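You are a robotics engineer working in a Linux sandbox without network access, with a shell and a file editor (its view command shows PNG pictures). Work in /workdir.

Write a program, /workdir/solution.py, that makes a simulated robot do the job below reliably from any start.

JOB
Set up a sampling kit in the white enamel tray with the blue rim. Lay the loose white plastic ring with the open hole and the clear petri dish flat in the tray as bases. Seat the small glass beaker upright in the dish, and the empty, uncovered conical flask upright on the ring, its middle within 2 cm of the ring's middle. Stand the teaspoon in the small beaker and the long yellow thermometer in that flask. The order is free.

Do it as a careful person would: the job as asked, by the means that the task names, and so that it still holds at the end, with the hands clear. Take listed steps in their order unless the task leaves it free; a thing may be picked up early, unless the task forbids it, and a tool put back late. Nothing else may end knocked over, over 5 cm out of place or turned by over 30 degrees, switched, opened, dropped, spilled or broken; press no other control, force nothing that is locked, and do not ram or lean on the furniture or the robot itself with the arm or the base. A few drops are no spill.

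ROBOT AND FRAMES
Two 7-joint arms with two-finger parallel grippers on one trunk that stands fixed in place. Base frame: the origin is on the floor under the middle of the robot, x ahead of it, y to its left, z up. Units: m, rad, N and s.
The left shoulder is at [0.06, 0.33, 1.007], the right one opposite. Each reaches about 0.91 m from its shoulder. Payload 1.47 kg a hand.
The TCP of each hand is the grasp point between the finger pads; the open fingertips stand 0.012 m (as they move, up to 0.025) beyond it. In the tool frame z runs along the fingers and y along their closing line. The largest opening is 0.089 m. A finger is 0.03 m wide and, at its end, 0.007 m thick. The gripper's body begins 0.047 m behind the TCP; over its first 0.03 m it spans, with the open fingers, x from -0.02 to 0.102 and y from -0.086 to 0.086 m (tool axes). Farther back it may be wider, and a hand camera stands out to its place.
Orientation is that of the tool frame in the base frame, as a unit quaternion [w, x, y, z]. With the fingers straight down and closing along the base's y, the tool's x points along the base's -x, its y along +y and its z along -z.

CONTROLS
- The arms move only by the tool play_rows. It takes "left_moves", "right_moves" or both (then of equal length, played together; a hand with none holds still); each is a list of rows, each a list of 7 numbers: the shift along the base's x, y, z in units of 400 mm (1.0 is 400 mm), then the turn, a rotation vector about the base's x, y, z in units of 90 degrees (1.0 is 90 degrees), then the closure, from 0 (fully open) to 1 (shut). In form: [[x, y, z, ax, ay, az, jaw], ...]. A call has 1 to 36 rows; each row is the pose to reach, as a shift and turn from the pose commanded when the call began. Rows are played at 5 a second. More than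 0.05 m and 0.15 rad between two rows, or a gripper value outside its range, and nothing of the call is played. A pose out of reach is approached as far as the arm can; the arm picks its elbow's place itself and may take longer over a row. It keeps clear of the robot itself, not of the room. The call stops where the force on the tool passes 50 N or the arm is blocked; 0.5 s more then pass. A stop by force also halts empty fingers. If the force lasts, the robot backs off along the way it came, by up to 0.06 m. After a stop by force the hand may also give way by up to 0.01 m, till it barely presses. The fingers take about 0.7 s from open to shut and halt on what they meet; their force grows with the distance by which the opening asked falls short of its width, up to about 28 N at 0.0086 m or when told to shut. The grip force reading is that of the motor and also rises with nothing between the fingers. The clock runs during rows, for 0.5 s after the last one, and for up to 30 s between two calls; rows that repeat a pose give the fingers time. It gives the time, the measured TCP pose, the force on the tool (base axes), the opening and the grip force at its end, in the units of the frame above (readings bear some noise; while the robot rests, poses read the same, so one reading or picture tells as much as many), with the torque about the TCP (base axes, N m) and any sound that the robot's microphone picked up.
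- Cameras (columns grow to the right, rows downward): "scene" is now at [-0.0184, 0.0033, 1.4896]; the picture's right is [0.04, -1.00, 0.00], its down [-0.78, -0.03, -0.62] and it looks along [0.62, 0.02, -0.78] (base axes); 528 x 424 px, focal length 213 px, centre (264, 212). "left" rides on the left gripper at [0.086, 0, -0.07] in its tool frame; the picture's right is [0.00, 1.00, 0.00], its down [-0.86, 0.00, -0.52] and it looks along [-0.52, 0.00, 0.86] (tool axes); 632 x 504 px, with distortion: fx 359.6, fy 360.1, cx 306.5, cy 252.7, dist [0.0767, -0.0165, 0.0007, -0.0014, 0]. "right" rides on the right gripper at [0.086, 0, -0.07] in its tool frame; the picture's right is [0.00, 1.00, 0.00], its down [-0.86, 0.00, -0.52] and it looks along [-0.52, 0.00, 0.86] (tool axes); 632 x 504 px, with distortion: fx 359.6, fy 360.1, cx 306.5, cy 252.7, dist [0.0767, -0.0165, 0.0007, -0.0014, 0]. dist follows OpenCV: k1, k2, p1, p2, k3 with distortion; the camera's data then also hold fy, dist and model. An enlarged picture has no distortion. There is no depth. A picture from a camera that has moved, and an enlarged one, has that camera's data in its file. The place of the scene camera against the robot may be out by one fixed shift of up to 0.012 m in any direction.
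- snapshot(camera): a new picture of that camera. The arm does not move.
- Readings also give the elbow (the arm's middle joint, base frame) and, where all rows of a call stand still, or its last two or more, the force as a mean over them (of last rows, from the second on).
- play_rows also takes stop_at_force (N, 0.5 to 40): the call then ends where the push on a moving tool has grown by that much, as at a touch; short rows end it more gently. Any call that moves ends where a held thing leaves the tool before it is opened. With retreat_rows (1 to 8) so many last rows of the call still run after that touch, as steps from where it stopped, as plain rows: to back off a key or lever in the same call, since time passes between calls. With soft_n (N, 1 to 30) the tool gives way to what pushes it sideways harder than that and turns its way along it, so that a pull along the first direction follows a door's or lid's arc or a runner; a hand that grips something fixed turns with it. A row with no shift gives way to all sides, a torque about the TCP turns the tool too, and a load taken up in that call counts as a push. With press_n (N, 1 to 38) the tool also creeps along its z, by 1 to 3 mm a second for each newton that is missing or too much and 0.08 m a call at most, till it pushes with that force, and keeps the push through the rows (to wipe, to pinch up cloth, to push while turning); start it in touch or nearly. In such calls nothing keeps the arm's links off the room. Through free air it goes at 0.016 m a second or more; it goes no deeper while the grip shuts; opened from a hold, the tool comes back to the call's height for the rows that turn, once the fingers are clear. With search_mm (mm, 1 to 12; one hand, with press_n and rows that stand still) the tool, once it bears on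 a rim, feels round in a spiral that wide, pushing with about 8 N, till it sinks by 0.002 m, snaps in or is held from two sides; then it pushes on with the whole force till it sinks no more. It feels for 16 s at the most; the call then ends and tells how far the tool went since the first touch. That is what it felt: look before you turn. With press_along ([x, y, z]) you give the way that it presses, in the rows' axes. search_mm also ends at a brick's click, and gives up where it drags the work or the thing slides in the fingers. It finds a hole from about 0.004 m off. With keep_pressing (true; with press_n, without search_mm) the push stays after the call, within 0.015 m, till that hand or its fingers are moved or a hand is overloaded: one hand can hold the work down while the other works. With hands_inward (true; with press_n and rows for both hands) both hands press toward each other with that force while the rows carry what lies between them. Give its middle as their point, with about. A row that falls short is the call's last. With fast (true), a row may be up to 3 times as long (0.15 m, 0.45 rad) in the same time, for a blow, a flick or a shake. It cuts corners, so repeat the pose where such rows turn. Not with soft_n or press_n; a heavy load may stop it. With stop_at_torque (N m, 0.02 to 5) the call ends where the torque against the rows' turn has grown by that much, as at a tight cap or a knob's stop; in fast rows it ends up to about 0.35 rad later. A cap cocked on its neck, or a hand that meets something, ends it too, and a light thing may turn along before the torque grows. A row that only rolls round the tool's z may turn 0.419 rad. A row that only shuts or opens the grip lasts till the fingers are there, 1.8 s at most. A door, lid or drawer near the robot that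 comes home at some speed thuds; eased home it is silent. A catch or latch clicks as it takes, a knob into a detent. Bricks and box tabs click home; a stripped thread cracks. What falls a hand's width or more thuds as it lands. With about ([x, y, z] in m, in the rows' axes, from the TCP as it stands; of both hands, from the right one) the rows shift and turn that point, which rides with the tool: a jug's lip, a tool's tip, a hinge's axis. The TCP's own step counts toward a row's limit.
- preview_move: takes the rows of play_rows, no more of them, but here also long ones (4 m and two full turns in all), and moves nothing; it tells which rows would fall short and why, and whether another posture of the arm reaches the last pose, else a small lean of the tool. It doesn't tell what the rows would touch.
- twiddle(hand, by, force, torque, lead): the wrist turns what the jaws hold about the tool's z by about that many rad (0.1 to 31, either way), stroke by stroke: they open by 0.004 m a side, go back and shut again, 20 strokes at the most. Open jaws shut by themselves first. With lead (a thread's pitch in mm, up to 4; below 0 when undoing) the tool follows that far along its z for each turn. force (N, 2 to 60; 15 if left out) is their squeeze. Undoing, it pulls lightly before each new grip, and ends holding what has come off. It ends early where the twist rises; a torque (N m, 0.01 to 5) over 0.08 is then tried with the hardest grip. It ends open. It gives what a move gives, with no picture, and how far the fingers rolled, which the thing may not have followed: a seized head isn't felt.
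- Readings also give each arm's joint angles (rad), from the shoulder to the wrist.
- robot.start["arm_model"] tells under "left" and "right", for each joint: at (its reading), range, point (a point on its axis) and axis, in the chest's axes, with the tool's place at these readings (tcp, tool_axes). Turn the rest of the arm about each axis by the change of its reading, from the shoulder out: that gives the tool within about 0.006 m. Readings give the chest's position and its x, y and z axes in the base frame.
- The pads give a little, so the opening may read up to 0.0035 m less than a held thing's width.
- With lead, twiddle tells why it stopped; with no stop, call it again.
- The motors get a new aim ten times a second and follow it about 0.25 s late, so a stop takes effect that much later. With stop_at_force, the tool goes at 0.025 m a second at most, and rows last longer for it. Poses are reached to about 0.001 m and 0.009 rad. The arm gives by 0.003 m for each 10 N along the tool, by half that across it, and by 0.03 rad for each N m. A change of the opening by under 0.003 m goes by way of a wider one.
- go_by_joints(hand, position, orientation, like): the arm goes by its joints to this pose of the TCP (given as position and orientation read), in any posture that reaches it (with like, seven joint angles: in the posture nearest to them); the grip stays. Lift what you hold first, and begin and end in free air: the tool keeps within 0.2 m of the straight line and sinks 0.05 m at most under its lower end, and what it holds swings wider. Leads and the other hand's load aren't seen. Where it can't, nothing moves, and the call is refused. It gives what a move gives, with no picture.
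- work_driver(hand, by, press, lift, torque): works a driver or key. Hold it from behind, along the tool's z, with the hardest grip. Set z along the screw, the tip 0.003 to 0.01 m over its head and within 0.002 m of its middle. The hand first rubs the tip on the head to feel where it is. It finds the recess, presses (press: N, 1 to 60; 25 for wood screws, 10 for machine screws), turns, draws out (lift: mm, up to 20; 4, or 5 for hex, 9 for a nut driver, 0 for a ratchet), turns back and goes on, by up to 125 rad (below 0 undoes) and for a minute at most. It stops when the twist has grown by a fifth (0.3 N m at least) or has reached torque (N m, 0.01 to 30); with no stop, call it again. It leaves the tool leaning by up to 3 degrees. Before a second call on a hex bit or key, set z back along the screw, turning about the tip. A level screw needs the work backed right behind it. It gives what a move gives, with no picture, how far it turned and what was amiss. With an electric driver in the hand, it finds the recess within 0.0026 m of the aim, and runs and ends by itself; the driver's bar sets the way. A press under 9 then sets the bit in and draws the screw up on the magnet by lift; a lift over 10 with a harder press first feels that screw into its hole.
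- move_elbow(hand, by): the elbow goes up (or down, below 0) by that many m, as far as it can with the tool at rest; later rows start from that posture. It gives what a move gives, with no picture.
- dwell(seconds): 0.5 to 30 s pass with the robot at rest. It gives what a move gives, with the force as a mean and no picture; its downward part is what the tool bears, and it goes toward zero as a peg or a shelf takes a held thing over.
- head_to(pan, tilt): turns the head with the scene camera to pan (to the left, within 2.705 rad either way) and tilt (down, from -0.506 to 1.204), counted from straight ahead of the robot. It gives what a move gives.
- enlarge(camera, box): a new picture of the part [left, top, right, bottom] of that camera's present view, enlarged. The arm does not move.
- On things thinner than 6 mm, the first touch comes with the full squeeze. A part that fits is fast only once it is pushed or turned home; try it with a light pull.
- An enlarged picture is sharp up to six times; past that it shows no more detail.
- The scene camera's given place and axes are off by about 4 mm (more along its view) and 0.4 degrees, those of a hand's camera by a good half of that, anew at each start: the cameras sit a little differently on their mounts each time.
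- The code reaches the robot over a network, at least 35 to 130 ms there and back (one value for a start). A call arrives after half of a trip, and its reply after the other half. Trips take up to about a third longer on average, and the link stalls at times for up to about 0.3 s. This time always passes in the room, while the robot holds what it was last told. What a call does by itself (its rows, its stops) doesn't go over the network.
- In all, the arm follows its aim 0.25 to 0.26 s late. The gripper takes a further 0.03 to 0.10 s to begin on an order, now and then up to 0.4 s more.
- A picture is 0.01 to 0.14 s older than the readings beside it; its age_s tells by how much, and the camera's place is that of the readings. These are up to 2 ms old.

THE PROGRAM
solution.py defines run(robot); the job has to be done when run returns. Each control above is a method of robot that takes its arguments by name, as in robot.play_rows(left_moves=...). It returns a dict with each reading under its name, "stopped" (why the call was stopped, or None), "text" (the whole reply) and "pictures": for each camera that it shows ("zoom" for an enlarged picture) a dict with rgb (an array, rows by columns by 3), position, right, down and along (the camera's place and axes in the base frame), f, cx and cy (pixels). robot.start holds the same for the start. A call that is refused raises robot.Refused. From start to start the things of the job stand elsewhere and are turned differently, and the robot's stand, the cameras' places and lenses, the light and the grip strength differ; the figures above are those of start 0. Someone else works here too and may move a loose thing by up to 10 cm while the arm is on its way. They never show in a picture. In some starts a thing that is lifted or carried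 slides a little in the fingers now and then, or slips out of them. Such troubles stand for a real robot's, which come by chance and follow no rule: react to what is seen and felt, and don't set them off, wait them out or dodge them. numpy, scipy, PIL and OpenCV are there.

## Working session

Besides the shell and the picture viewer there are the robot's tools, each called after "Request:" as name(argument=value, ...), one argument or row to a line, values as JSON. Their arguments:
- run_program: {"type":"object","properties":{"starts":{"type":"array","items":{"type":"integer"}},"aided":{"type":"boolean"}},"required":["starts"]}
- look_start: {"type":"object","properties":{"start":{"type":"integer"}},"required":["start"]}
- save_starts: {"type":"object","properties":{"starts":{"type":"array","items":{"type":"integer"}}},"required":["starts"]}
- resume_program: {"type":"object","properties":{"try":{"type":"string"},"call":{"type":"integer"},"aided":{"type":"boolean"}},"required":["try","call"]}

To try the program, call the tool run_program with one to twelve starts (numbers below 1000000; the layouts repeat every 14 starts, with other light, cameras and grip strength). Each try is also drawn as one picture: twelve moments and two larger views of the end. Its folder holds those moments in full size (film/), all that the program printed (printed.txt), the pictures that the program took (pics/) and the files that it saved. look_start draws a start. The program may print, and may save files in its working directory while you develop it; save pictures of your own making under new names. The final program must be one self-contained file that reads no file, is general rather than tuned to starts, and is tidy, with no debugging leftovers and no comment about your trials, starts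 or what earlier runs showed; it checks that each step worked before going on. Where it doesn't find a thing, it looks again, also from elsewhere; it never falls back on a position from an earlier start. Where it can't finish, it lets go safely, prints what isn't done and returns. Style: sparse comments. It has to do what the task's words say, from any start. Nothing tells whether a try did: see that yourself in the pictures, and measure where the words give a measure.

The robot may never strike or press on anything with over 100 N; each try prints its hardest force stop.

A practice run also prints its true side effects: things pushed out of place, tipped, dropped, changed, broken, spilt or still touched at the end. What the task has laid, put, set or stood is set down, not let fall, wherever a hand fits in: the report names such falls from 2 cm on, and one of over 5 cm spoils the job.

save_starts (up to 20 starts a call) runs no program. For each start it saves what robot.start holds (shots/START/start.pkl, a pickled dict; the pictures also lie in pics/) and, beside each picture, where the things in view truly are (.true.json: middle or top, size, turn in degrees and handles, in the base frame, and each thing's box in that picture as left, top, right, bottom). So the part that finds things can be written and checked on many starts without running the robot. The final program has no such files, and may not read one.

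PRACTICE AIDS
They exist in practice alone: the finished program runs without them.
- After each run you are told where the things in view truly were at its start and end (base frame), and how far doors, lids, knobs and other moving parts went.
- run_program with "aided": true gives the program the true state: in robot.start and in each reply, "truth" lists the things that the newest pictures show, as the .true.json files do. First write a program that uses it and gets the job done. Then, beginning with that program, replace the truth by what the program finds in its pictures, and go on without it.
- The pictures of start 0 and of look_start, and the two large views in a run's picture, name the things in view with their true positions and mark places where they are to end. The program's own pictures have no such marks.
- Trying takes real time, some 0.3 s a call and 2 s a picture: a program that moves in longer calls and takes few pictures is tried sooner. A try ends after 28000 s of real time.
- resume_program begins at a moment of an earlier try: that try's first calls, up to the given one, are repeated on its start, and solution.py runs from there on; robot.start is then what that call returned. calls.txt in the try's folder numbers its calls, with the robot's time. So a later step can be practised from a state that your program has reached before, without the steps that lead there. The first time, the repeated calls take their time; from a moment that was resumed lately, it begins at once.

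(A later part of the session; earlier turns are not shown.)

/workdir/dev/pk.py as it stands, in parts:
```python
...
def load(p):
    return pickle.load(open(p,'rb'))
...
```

View /workdir/pics/ends.png

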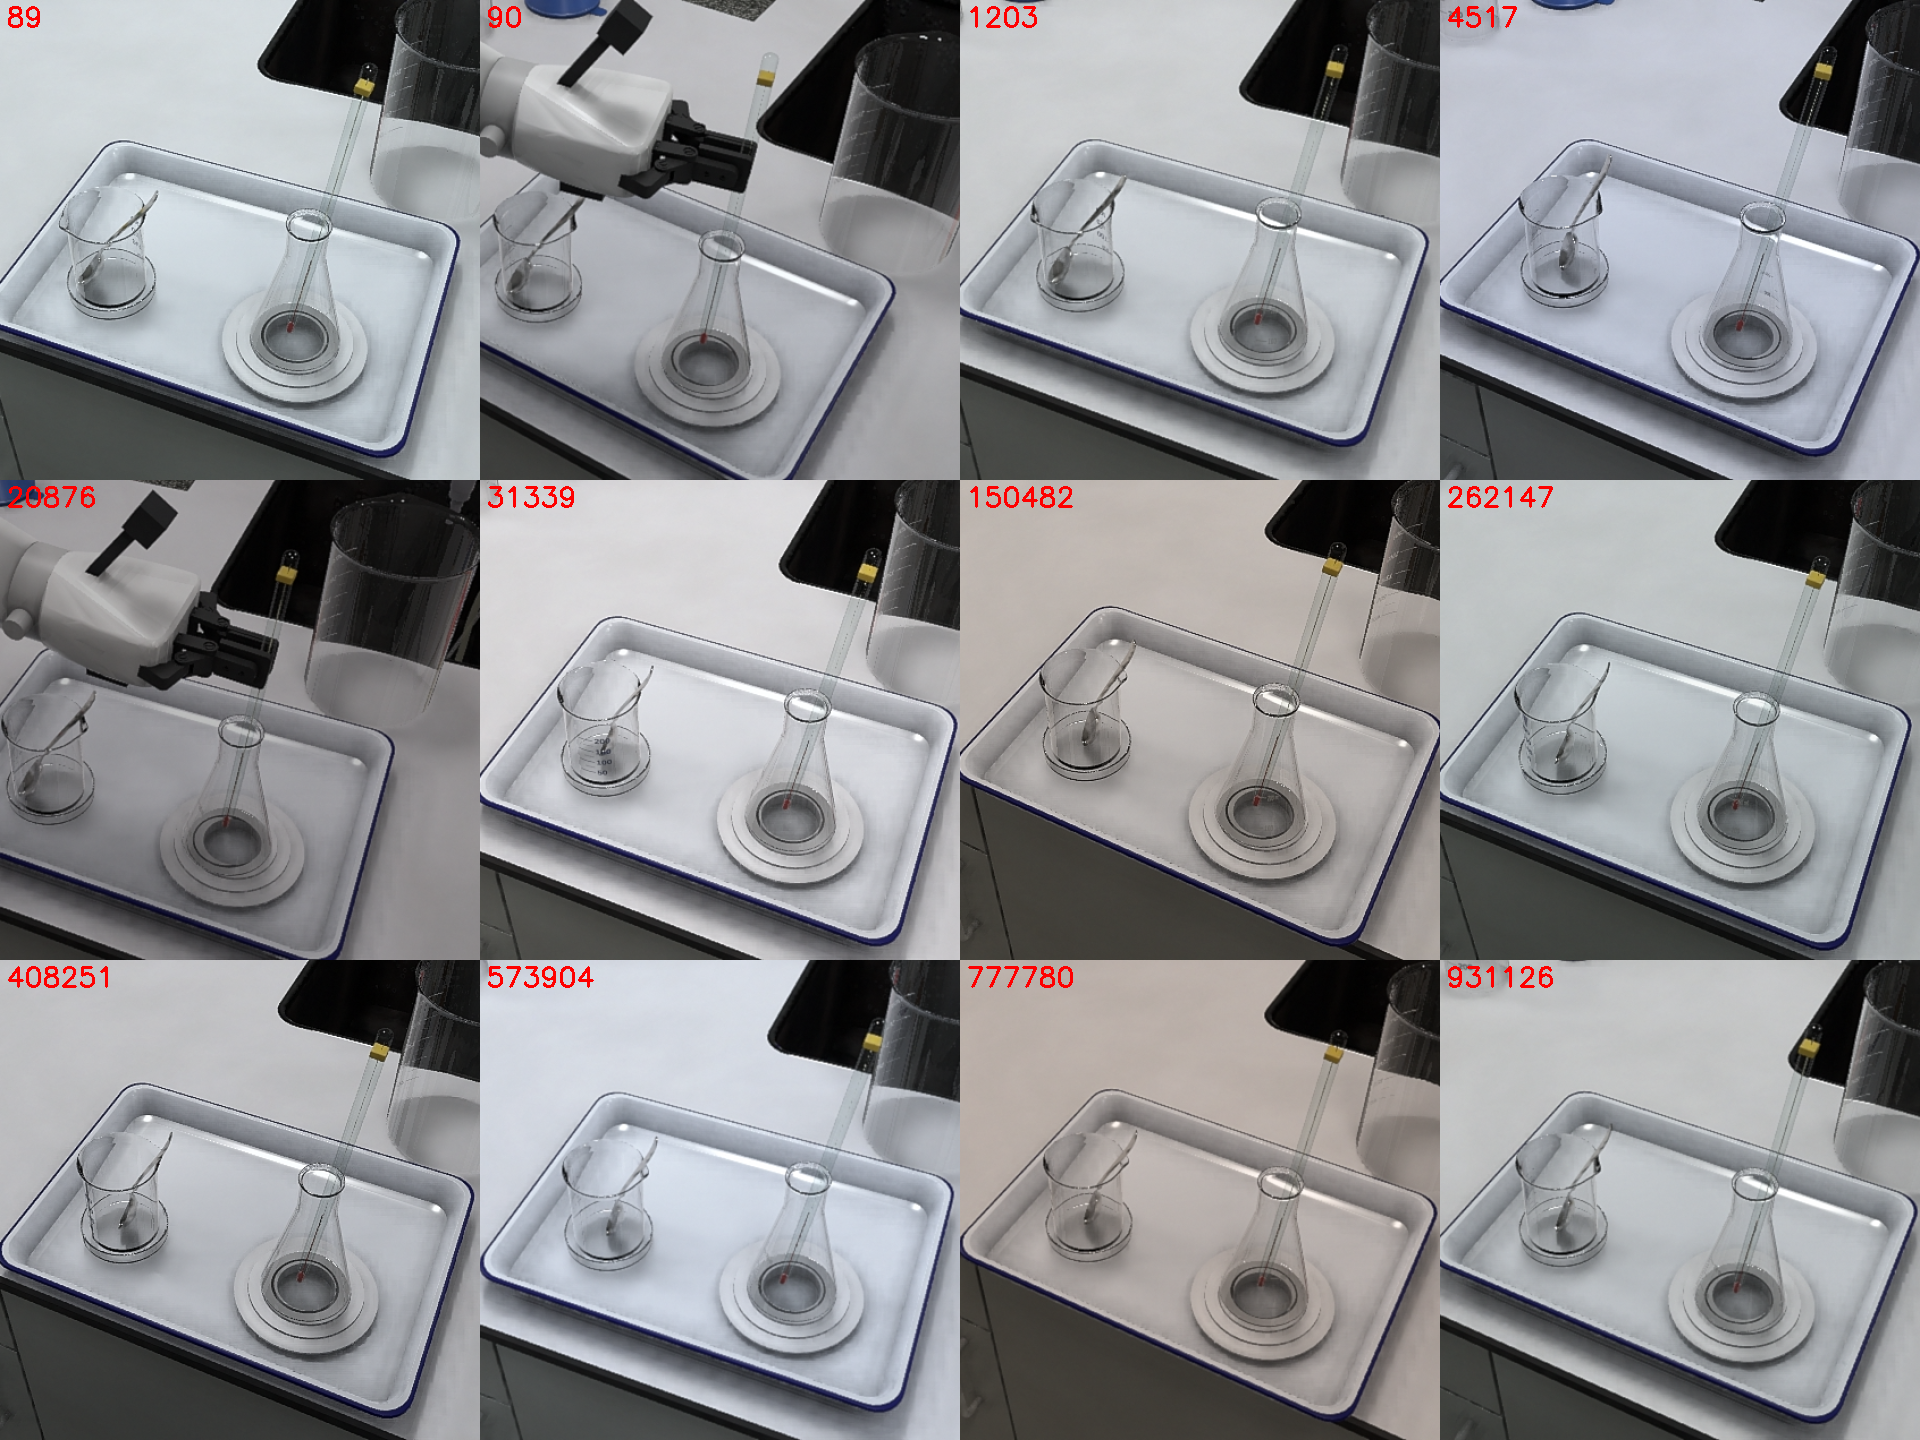

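```bash
cd /workdir; cat dev/ends.py; ls -d */026* 2>/dev/null; for d in $(ls -d */026* | grep -E "_(start)?_?(90|20876)$|90$|20876$"); do echo == $d; ls $d $d/film; tail -5 $d/calls.txt | cut -c1-400; tail -8 $d/printed.txt; ls $d/pics | tail -6; done
```

```text
import glob,json,sys,cv2,numpy as np
ims=[]
for r in sorted(glob.glob('/workdir/runs/'+sys.argv[1]),key=lambda r:int(r.split('start')[1])):
    z=sorted(glob.glob(r+'/pics/*_zoom.png')); f=lambda p:json.load(open(p[:-3]+'json'))
    key=[k for k in f(z[0]) if k in('f','focal','focal_px','fx')][0]
    p=min(z[-5:][::-1],key=lambda p:round(f(p)[key])); im=cv2.imread(p); h,w=im.shape[:2]
    im=cv2.resize(im[:, int(w*.1):int(w*.9)],(480,480),interpolation=cv2.INTER_AREA); cv2.putText(im,r.split('start')[1],(6,26),0,0.9,(0,0,255),2); ims.append(im)
ims+=[np.zeros_like(ims[0])]*(-len(ims)%4)
cv2.imwrite('/workdir/pics/ends.png',np.vstack([np.hstack(ims[i:i+4]) for i in range(0,len(ims),4)]))
runs/026_start1203
runs/026_start150482
runs/026_start20876
runs/026_start262147
runs/026_start31339
runs/026_start408251
runs/026_start4517
runs/026_start573904
runs/026_start777780
runs/026_start89
runs/026_start90
runs/026_start931126
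== runs/026_start20876
runs/026_start20876:
calls.txt
film
film.png
pics
printed.txt
solution.py

runs/026_start20876/film:
00_0s.png
01_22s.png
02_36s.png
03_67s.png
04_89s.png
05_111s.png
06_131s.png
07_162s.png
08_193s.png
09_241s.png
10_288s.png
11_338s.png
183 332.9 s snapshot
184 336.5 s play_rows
185 337.3 s enlarge
186 337.4 s enlarge
187 337.5 s enlarge
218_zoom.json
218_zoom.png
219_zoom.json
219_zoom.png
220_zoom.json
220_zoom.png
== runs/026_start90
runs/026_start90:
calls.txt
film
film.png
pics
printed.txt
solution.py

runs/026_start90/film:
00_0s.png
01_22s.png
02_36s.png
03_67s.png
04_87s.png
05_104s.png
06_127s.png
07_160s.png
08_190s.png
09_242s.png
10_287s.png
11_335s.png
183 330.0 s snapshot
184 333.6 s play_rows
185 334.5 s enlarge
186 334.6 s enlarge
187 334.7 s enlarge
218_zoom.json
218_zoom.png
219_zoom.json
219_zoom.png
220_zoom.json
220_zoom.png
```

```bash
cd /workdir; grep -n "^def \|^class \|    def " solution.py | tail -50; sed -n '1630,1722p' solution.py
```

```text
1063:    def leaning(self, name, views, places, leans):
1072:    def could_rest(self, name, feet, axis):
1080:    def in_vessel(self, name, views):
1094:    def in_hand(self, name, views, pose, grasped, last):
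1113:    def find(self, name, views, near=None, reach=0.0):
1120:    def obstacles(self, views):
1134:    def take_bearings(self, views):
1150:    def survey(self, views):
1161:    def locate(self, name, views, last):
1179:    def check_beaker(self, views):
1190:    def stands_in(self, name, views):
1199:    def settle(self, name, fit, views, last):
1212:    def follow(self, name, views, doubt=0.0):
1222:    def still_there(self, name, views):
1264:def tips_at(name, point, R):
1270:def rod_holds(name, rod, ground, any_way):
1284:def round_holds(name, thing, ground):
1304:class Transfer:
1307:    def __init__(self, eyes, name, place=None, fussy=False):
1319:    def seat(self):
1324:    def placing(self, held, yaw, height=0.0):
1338:    def plan_drop(self, arm, held, state):
1366:    def plan(self):
1391:    def reach(self):
1419:    def take(self, hold):
1437:    def check_grip(self):
1443:    def look(self, views):
1452:    def in_mouth(self):
1458:    def align(self, yaw, height):
1475:    def lower(self, yaw):
1497:    def put(self):
1529:    def put_back(self):
1539:    def withdraw(self):
1544:    def carry(self, hold):
1553:    def run(self):
1571:class Job:
1572:    def __init__(self, link):
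1579:    def unfold(self):
1584:    def view_from(self, arm, pose):
1592:    def survey(self):
1614:    def look_into(self, name):
1626:    def done(self, name):
1640:    def set_right(self, name):
1648:    def free_spot(self, name, wish, in_tray):
1659:    def free_bed(self, name, wish):
1670:    def step(self, name):
1687:    def next_step(self):
1693:    def make_round(self):
1700:    def work(self):
1721:def run(robot):
            return False
        if name in SPOT:
            return lean(thing.axis) < 4 and room.from_rim(thing.foot) < -BODY[name][0][2] - 0.02
        if not self.done(BASE[name]):
            return False
        offset = apart(middle_of(name, thing), room.things[BASE[name]].foot)
        if name in RODS:
            return lean(thing.axis) < 50 and offset < 0.035
        return lean(thing.axis) < 4 and offset < 0.012

    def set_right(self, name):
        """Whether a thing is done; a bare base that lies far off its spot gets another try."""
        if not self.done(name):
            return False
        if name not in SPOT or self.tries[name] > 3 or any(self.done(top) for top in MOUTH if BASE[top] == name):
            return True
        return name in self.spots and apart(self.room.things[name].foot, self.spots[name].foot) < 0.03

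    def free_spot(self, name, wish, in_tray):
        """The place near a wished one where a thing has room to stand."""
        room = self.room
        places = room.resting(None, patch(wish[:2], 0.2, 0.005))
        free = room.gap(places + 0.008 * UP, (name, "bench")) - BODY[name][0][2]
        allowed = (free > 0.003) & (places[:, 0] > WORK_AREA[0][0] + 0.08)
        if in_tray:
            allowed &= room.from_rim(places) < 0
        cost = np.linalg.norm((places - wish)[:, :2], axis=1) + 4 * np.maximum(0.02 - free, 0)
        return Thing(places[np.argmin(cost + 9 * ~allowed)], UP)

    def free_bed(self, name, wish):
        """The pose near a wished place in which a rod lies free for the hand."""
        room, beds = self.room, []
        for place, yaw in product(room.resting(None, patch(wish[:2], (0.1, 0.25), 0.025)), range(-90, 91, 30)):
            rod = Thing(place + LYING[name][0] * UP - BODY[name][-1][1] / 2 * heading(yaw), heading(yaw))
            pose = next(rod_holds(name, rod, place[2], False)).pose
            points = np.vstack([body_points(name, rod), pose.p + hand_points(GRIP[name][0]) @ pose.R.T])
            gap = min(room.gap(points, (name, "bench")).min(), rod.foot[0] - WORK_AREA[0][0])
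            beds.append((apart(place, wish) + abs(yaw) / 600 + 30 * max(0.02 - gap, 0), rod))
        return min(beds, key=lambda bed: bed[0])[1]

    def step(self, name):
        """Brings a thing to its place, or else to where it is easier to take; a toppled glass is stood up."""
        tray = self.room.tray
        self.tries[name] += 1
        if name in SPOT:
            self.spots[name] = self.free_spot(name, tray.p + tray.R @ np.r_[SPOT[name], 0], True)
        if not toppled(name, self.room.things[name].axis):
            if Transfer(self.eyes, name, self.spots.get(name), self.tries[name] < 4).run():
                return
        for x, y in HANDY:
            wish = np.array([x, y, self.room.bench])
            place = self.free_bed(name, (tray.p + wish) / 2) if name in RODS else self.free_spot(name, wish, False)
            if Transfer(self.eyes, name, place).run():
                return
        self.tries[name] += 2
        raise Trouble(f"no arm can bring the {name} to its place")

    def next_step(self):
        """The first thing that can be placed now; one that keeps failing waits for the others."""
        ready = [name for name in ORDER if name in self.room.things and not self.set_right(name)
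                 and (name in SPOT or self.set_right(BASE[name])) and self.tries[name] < 10]
        return min(ready, key=lambda name: self.tries[name] // 5, default=None)

    def make_round(self):
        """Takes step after step, until none is left or a thing that was placed seems amiss."""
        placed = set()
        while (name := self.next_step()) and name not in placed:
            placed.update(filter(self.set_right, ORDER))
            self.step(name)

    def work(self):
        self.unfold()
        for _ in range(12):
            try:
                for _ in range(4):
                    self.survey()
                    if all(name in self.room.things for name in ORDER):
                        break
                if all(map(self.done, ORDER)):
                    return
                if not self.next_step():
                    break
                self.make_round()
            except Trouble as trouble:
                print("Looking again:", trouble)
        for arm in self.arms:
            with suppress(Trouble):
                arm.park()
        print("Not done:", ", ".join(name for name in ORDER if not self.done(name)))


def run(robot):
    Job(Link(robot)).work()
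```

```bash
cd /workdir; python - <<'E'
import glob,json
for s in (90,20876):
    r=f'runs/026_start{s}'
    z=sorted(glob.glob(r+'/pics/*_zoom.png')); f=lambda p:json.load(open(p[:-3]+'json'))
    key=[k for k in f(z[0]) if k in('f','focal','focal_px','fx')][0]
    print(s,[(p.split('/')[-1],round(f(p)[key])) for p in z[-5:]], 'picked', min(z[-5:][::-1],key=lambda p:round(f(p)[key])).split('/')[-1])
E
tail -22 runs/026_start90/calls.txt
```

```text
90 [('197_zoom.png', 770), ('204_zoom.png', 930), ('218_zoom.png', 773), ('219_zoom.png', 1603), ('220_zoom.png', 1767)] picked 197_zoom.png
20876 [('197_zoom.png', 743), ('204_zoom.png', 898), ('218_zoom.png', 744), ('219_zoom.png', 1550), ('220_zoom.png', 1668)] picked 197_zoom.png
166 301.6 s enlarge
167 303.2 s play_rows
168 307.1 s play_rows
169 308.5 s play_rows
170 311.3 s play_rows
171 311.3 s snapshot
172 311.4 s enlarge
173 315.6 s play_rows
174 317.1 s go_by_joints
175 319.4 s play_rows
176 319.4 s snapshot
177 321.8 s play_rows
178 321.9 s snapshot
179 324.9 s play_rows
180 327.7 s play_rows
181 327.7 s snapshot
182 329.9 s play_rows
183 330.0 s snapshot
184 333.6 s play_rows
185 334.5 s enlarge
186 334.6 s enlarge
187 334.7 s enlarge
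```

View /workdir/runs/026_start90/film.png

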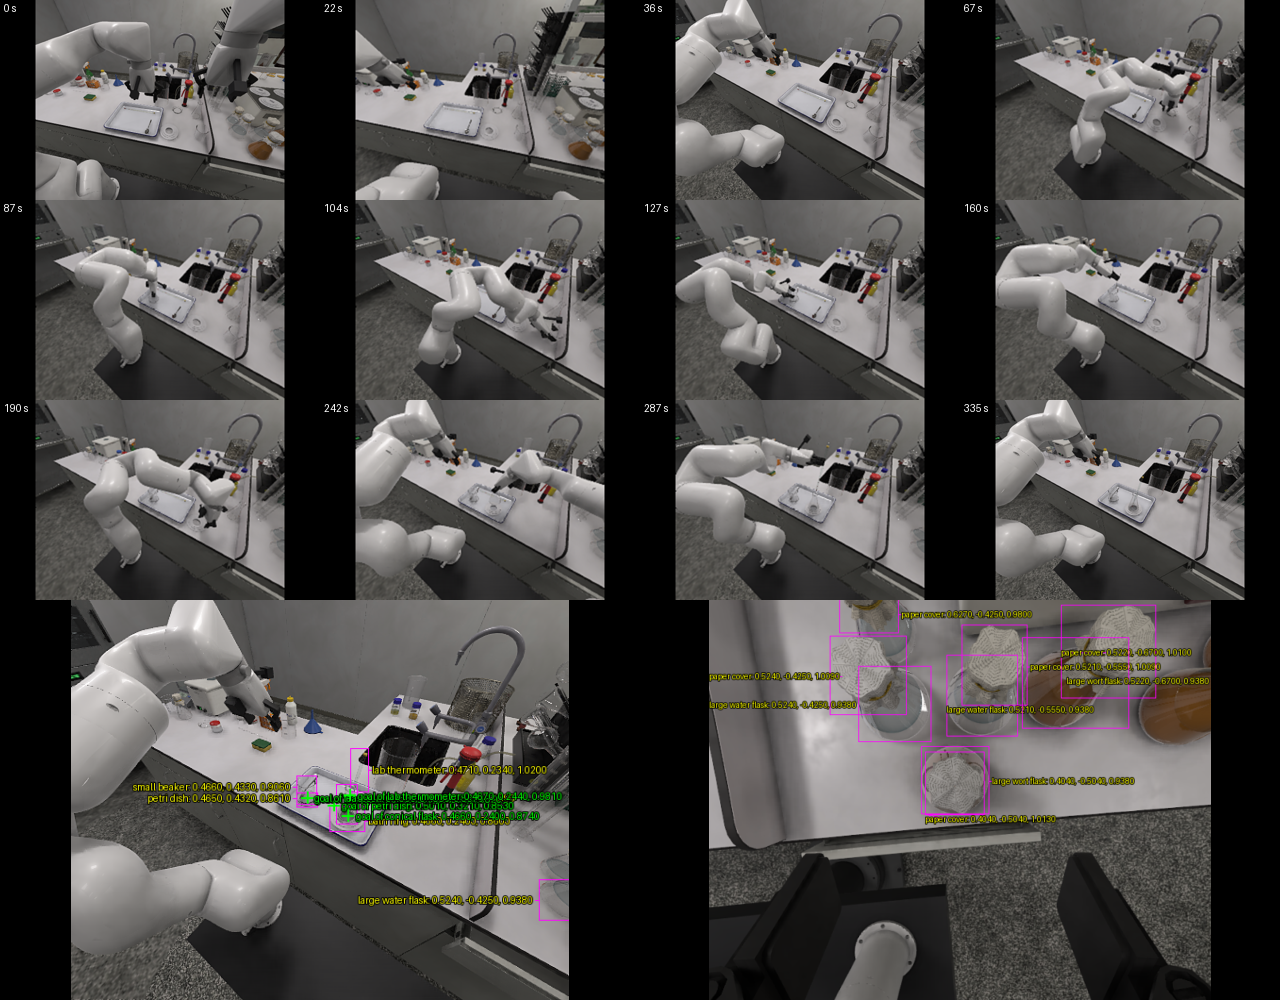

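View /workdir/runs/026_start20876/film.png

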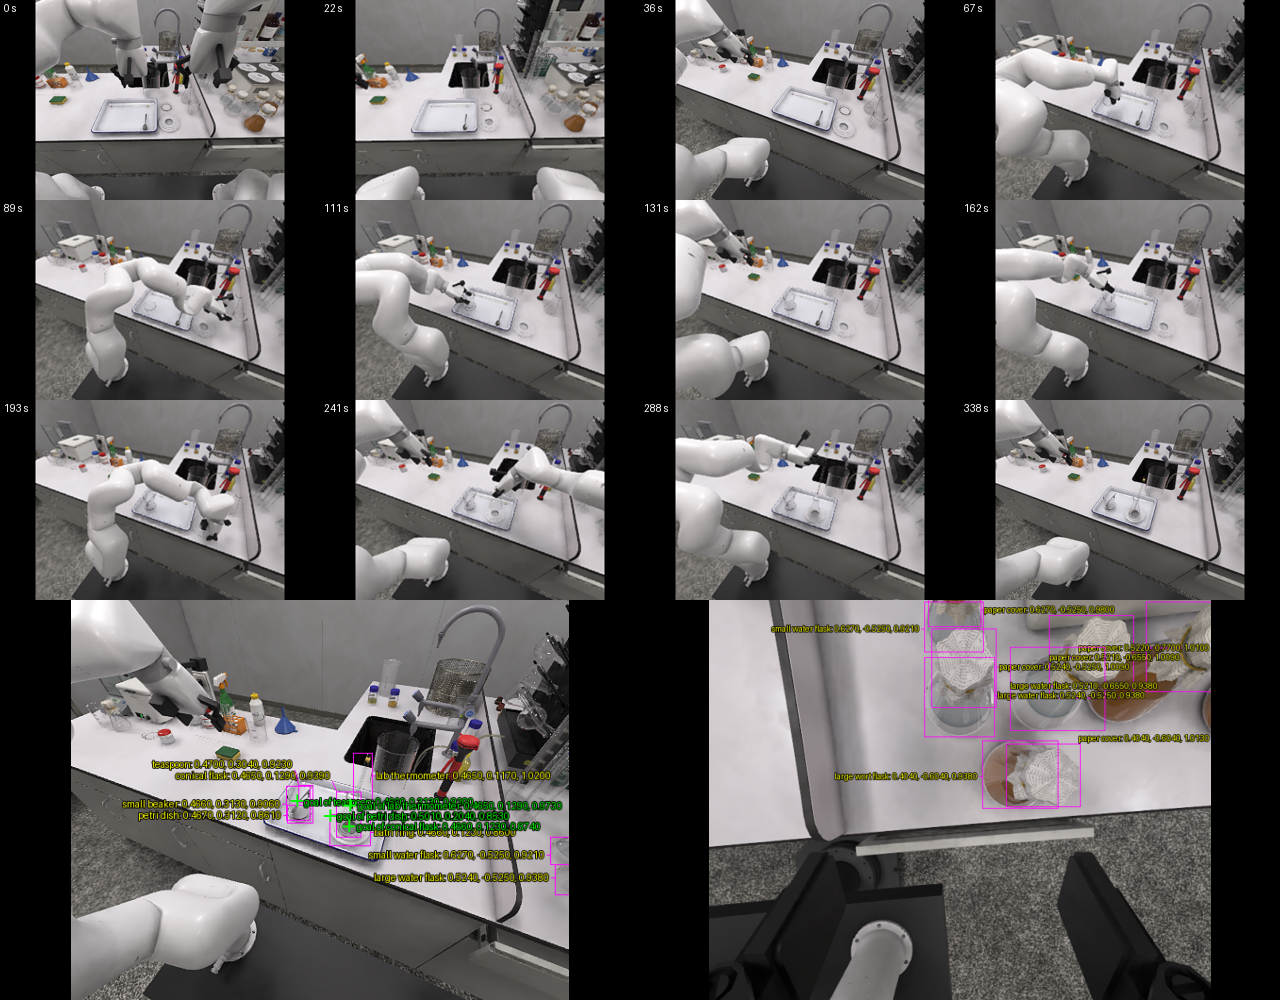

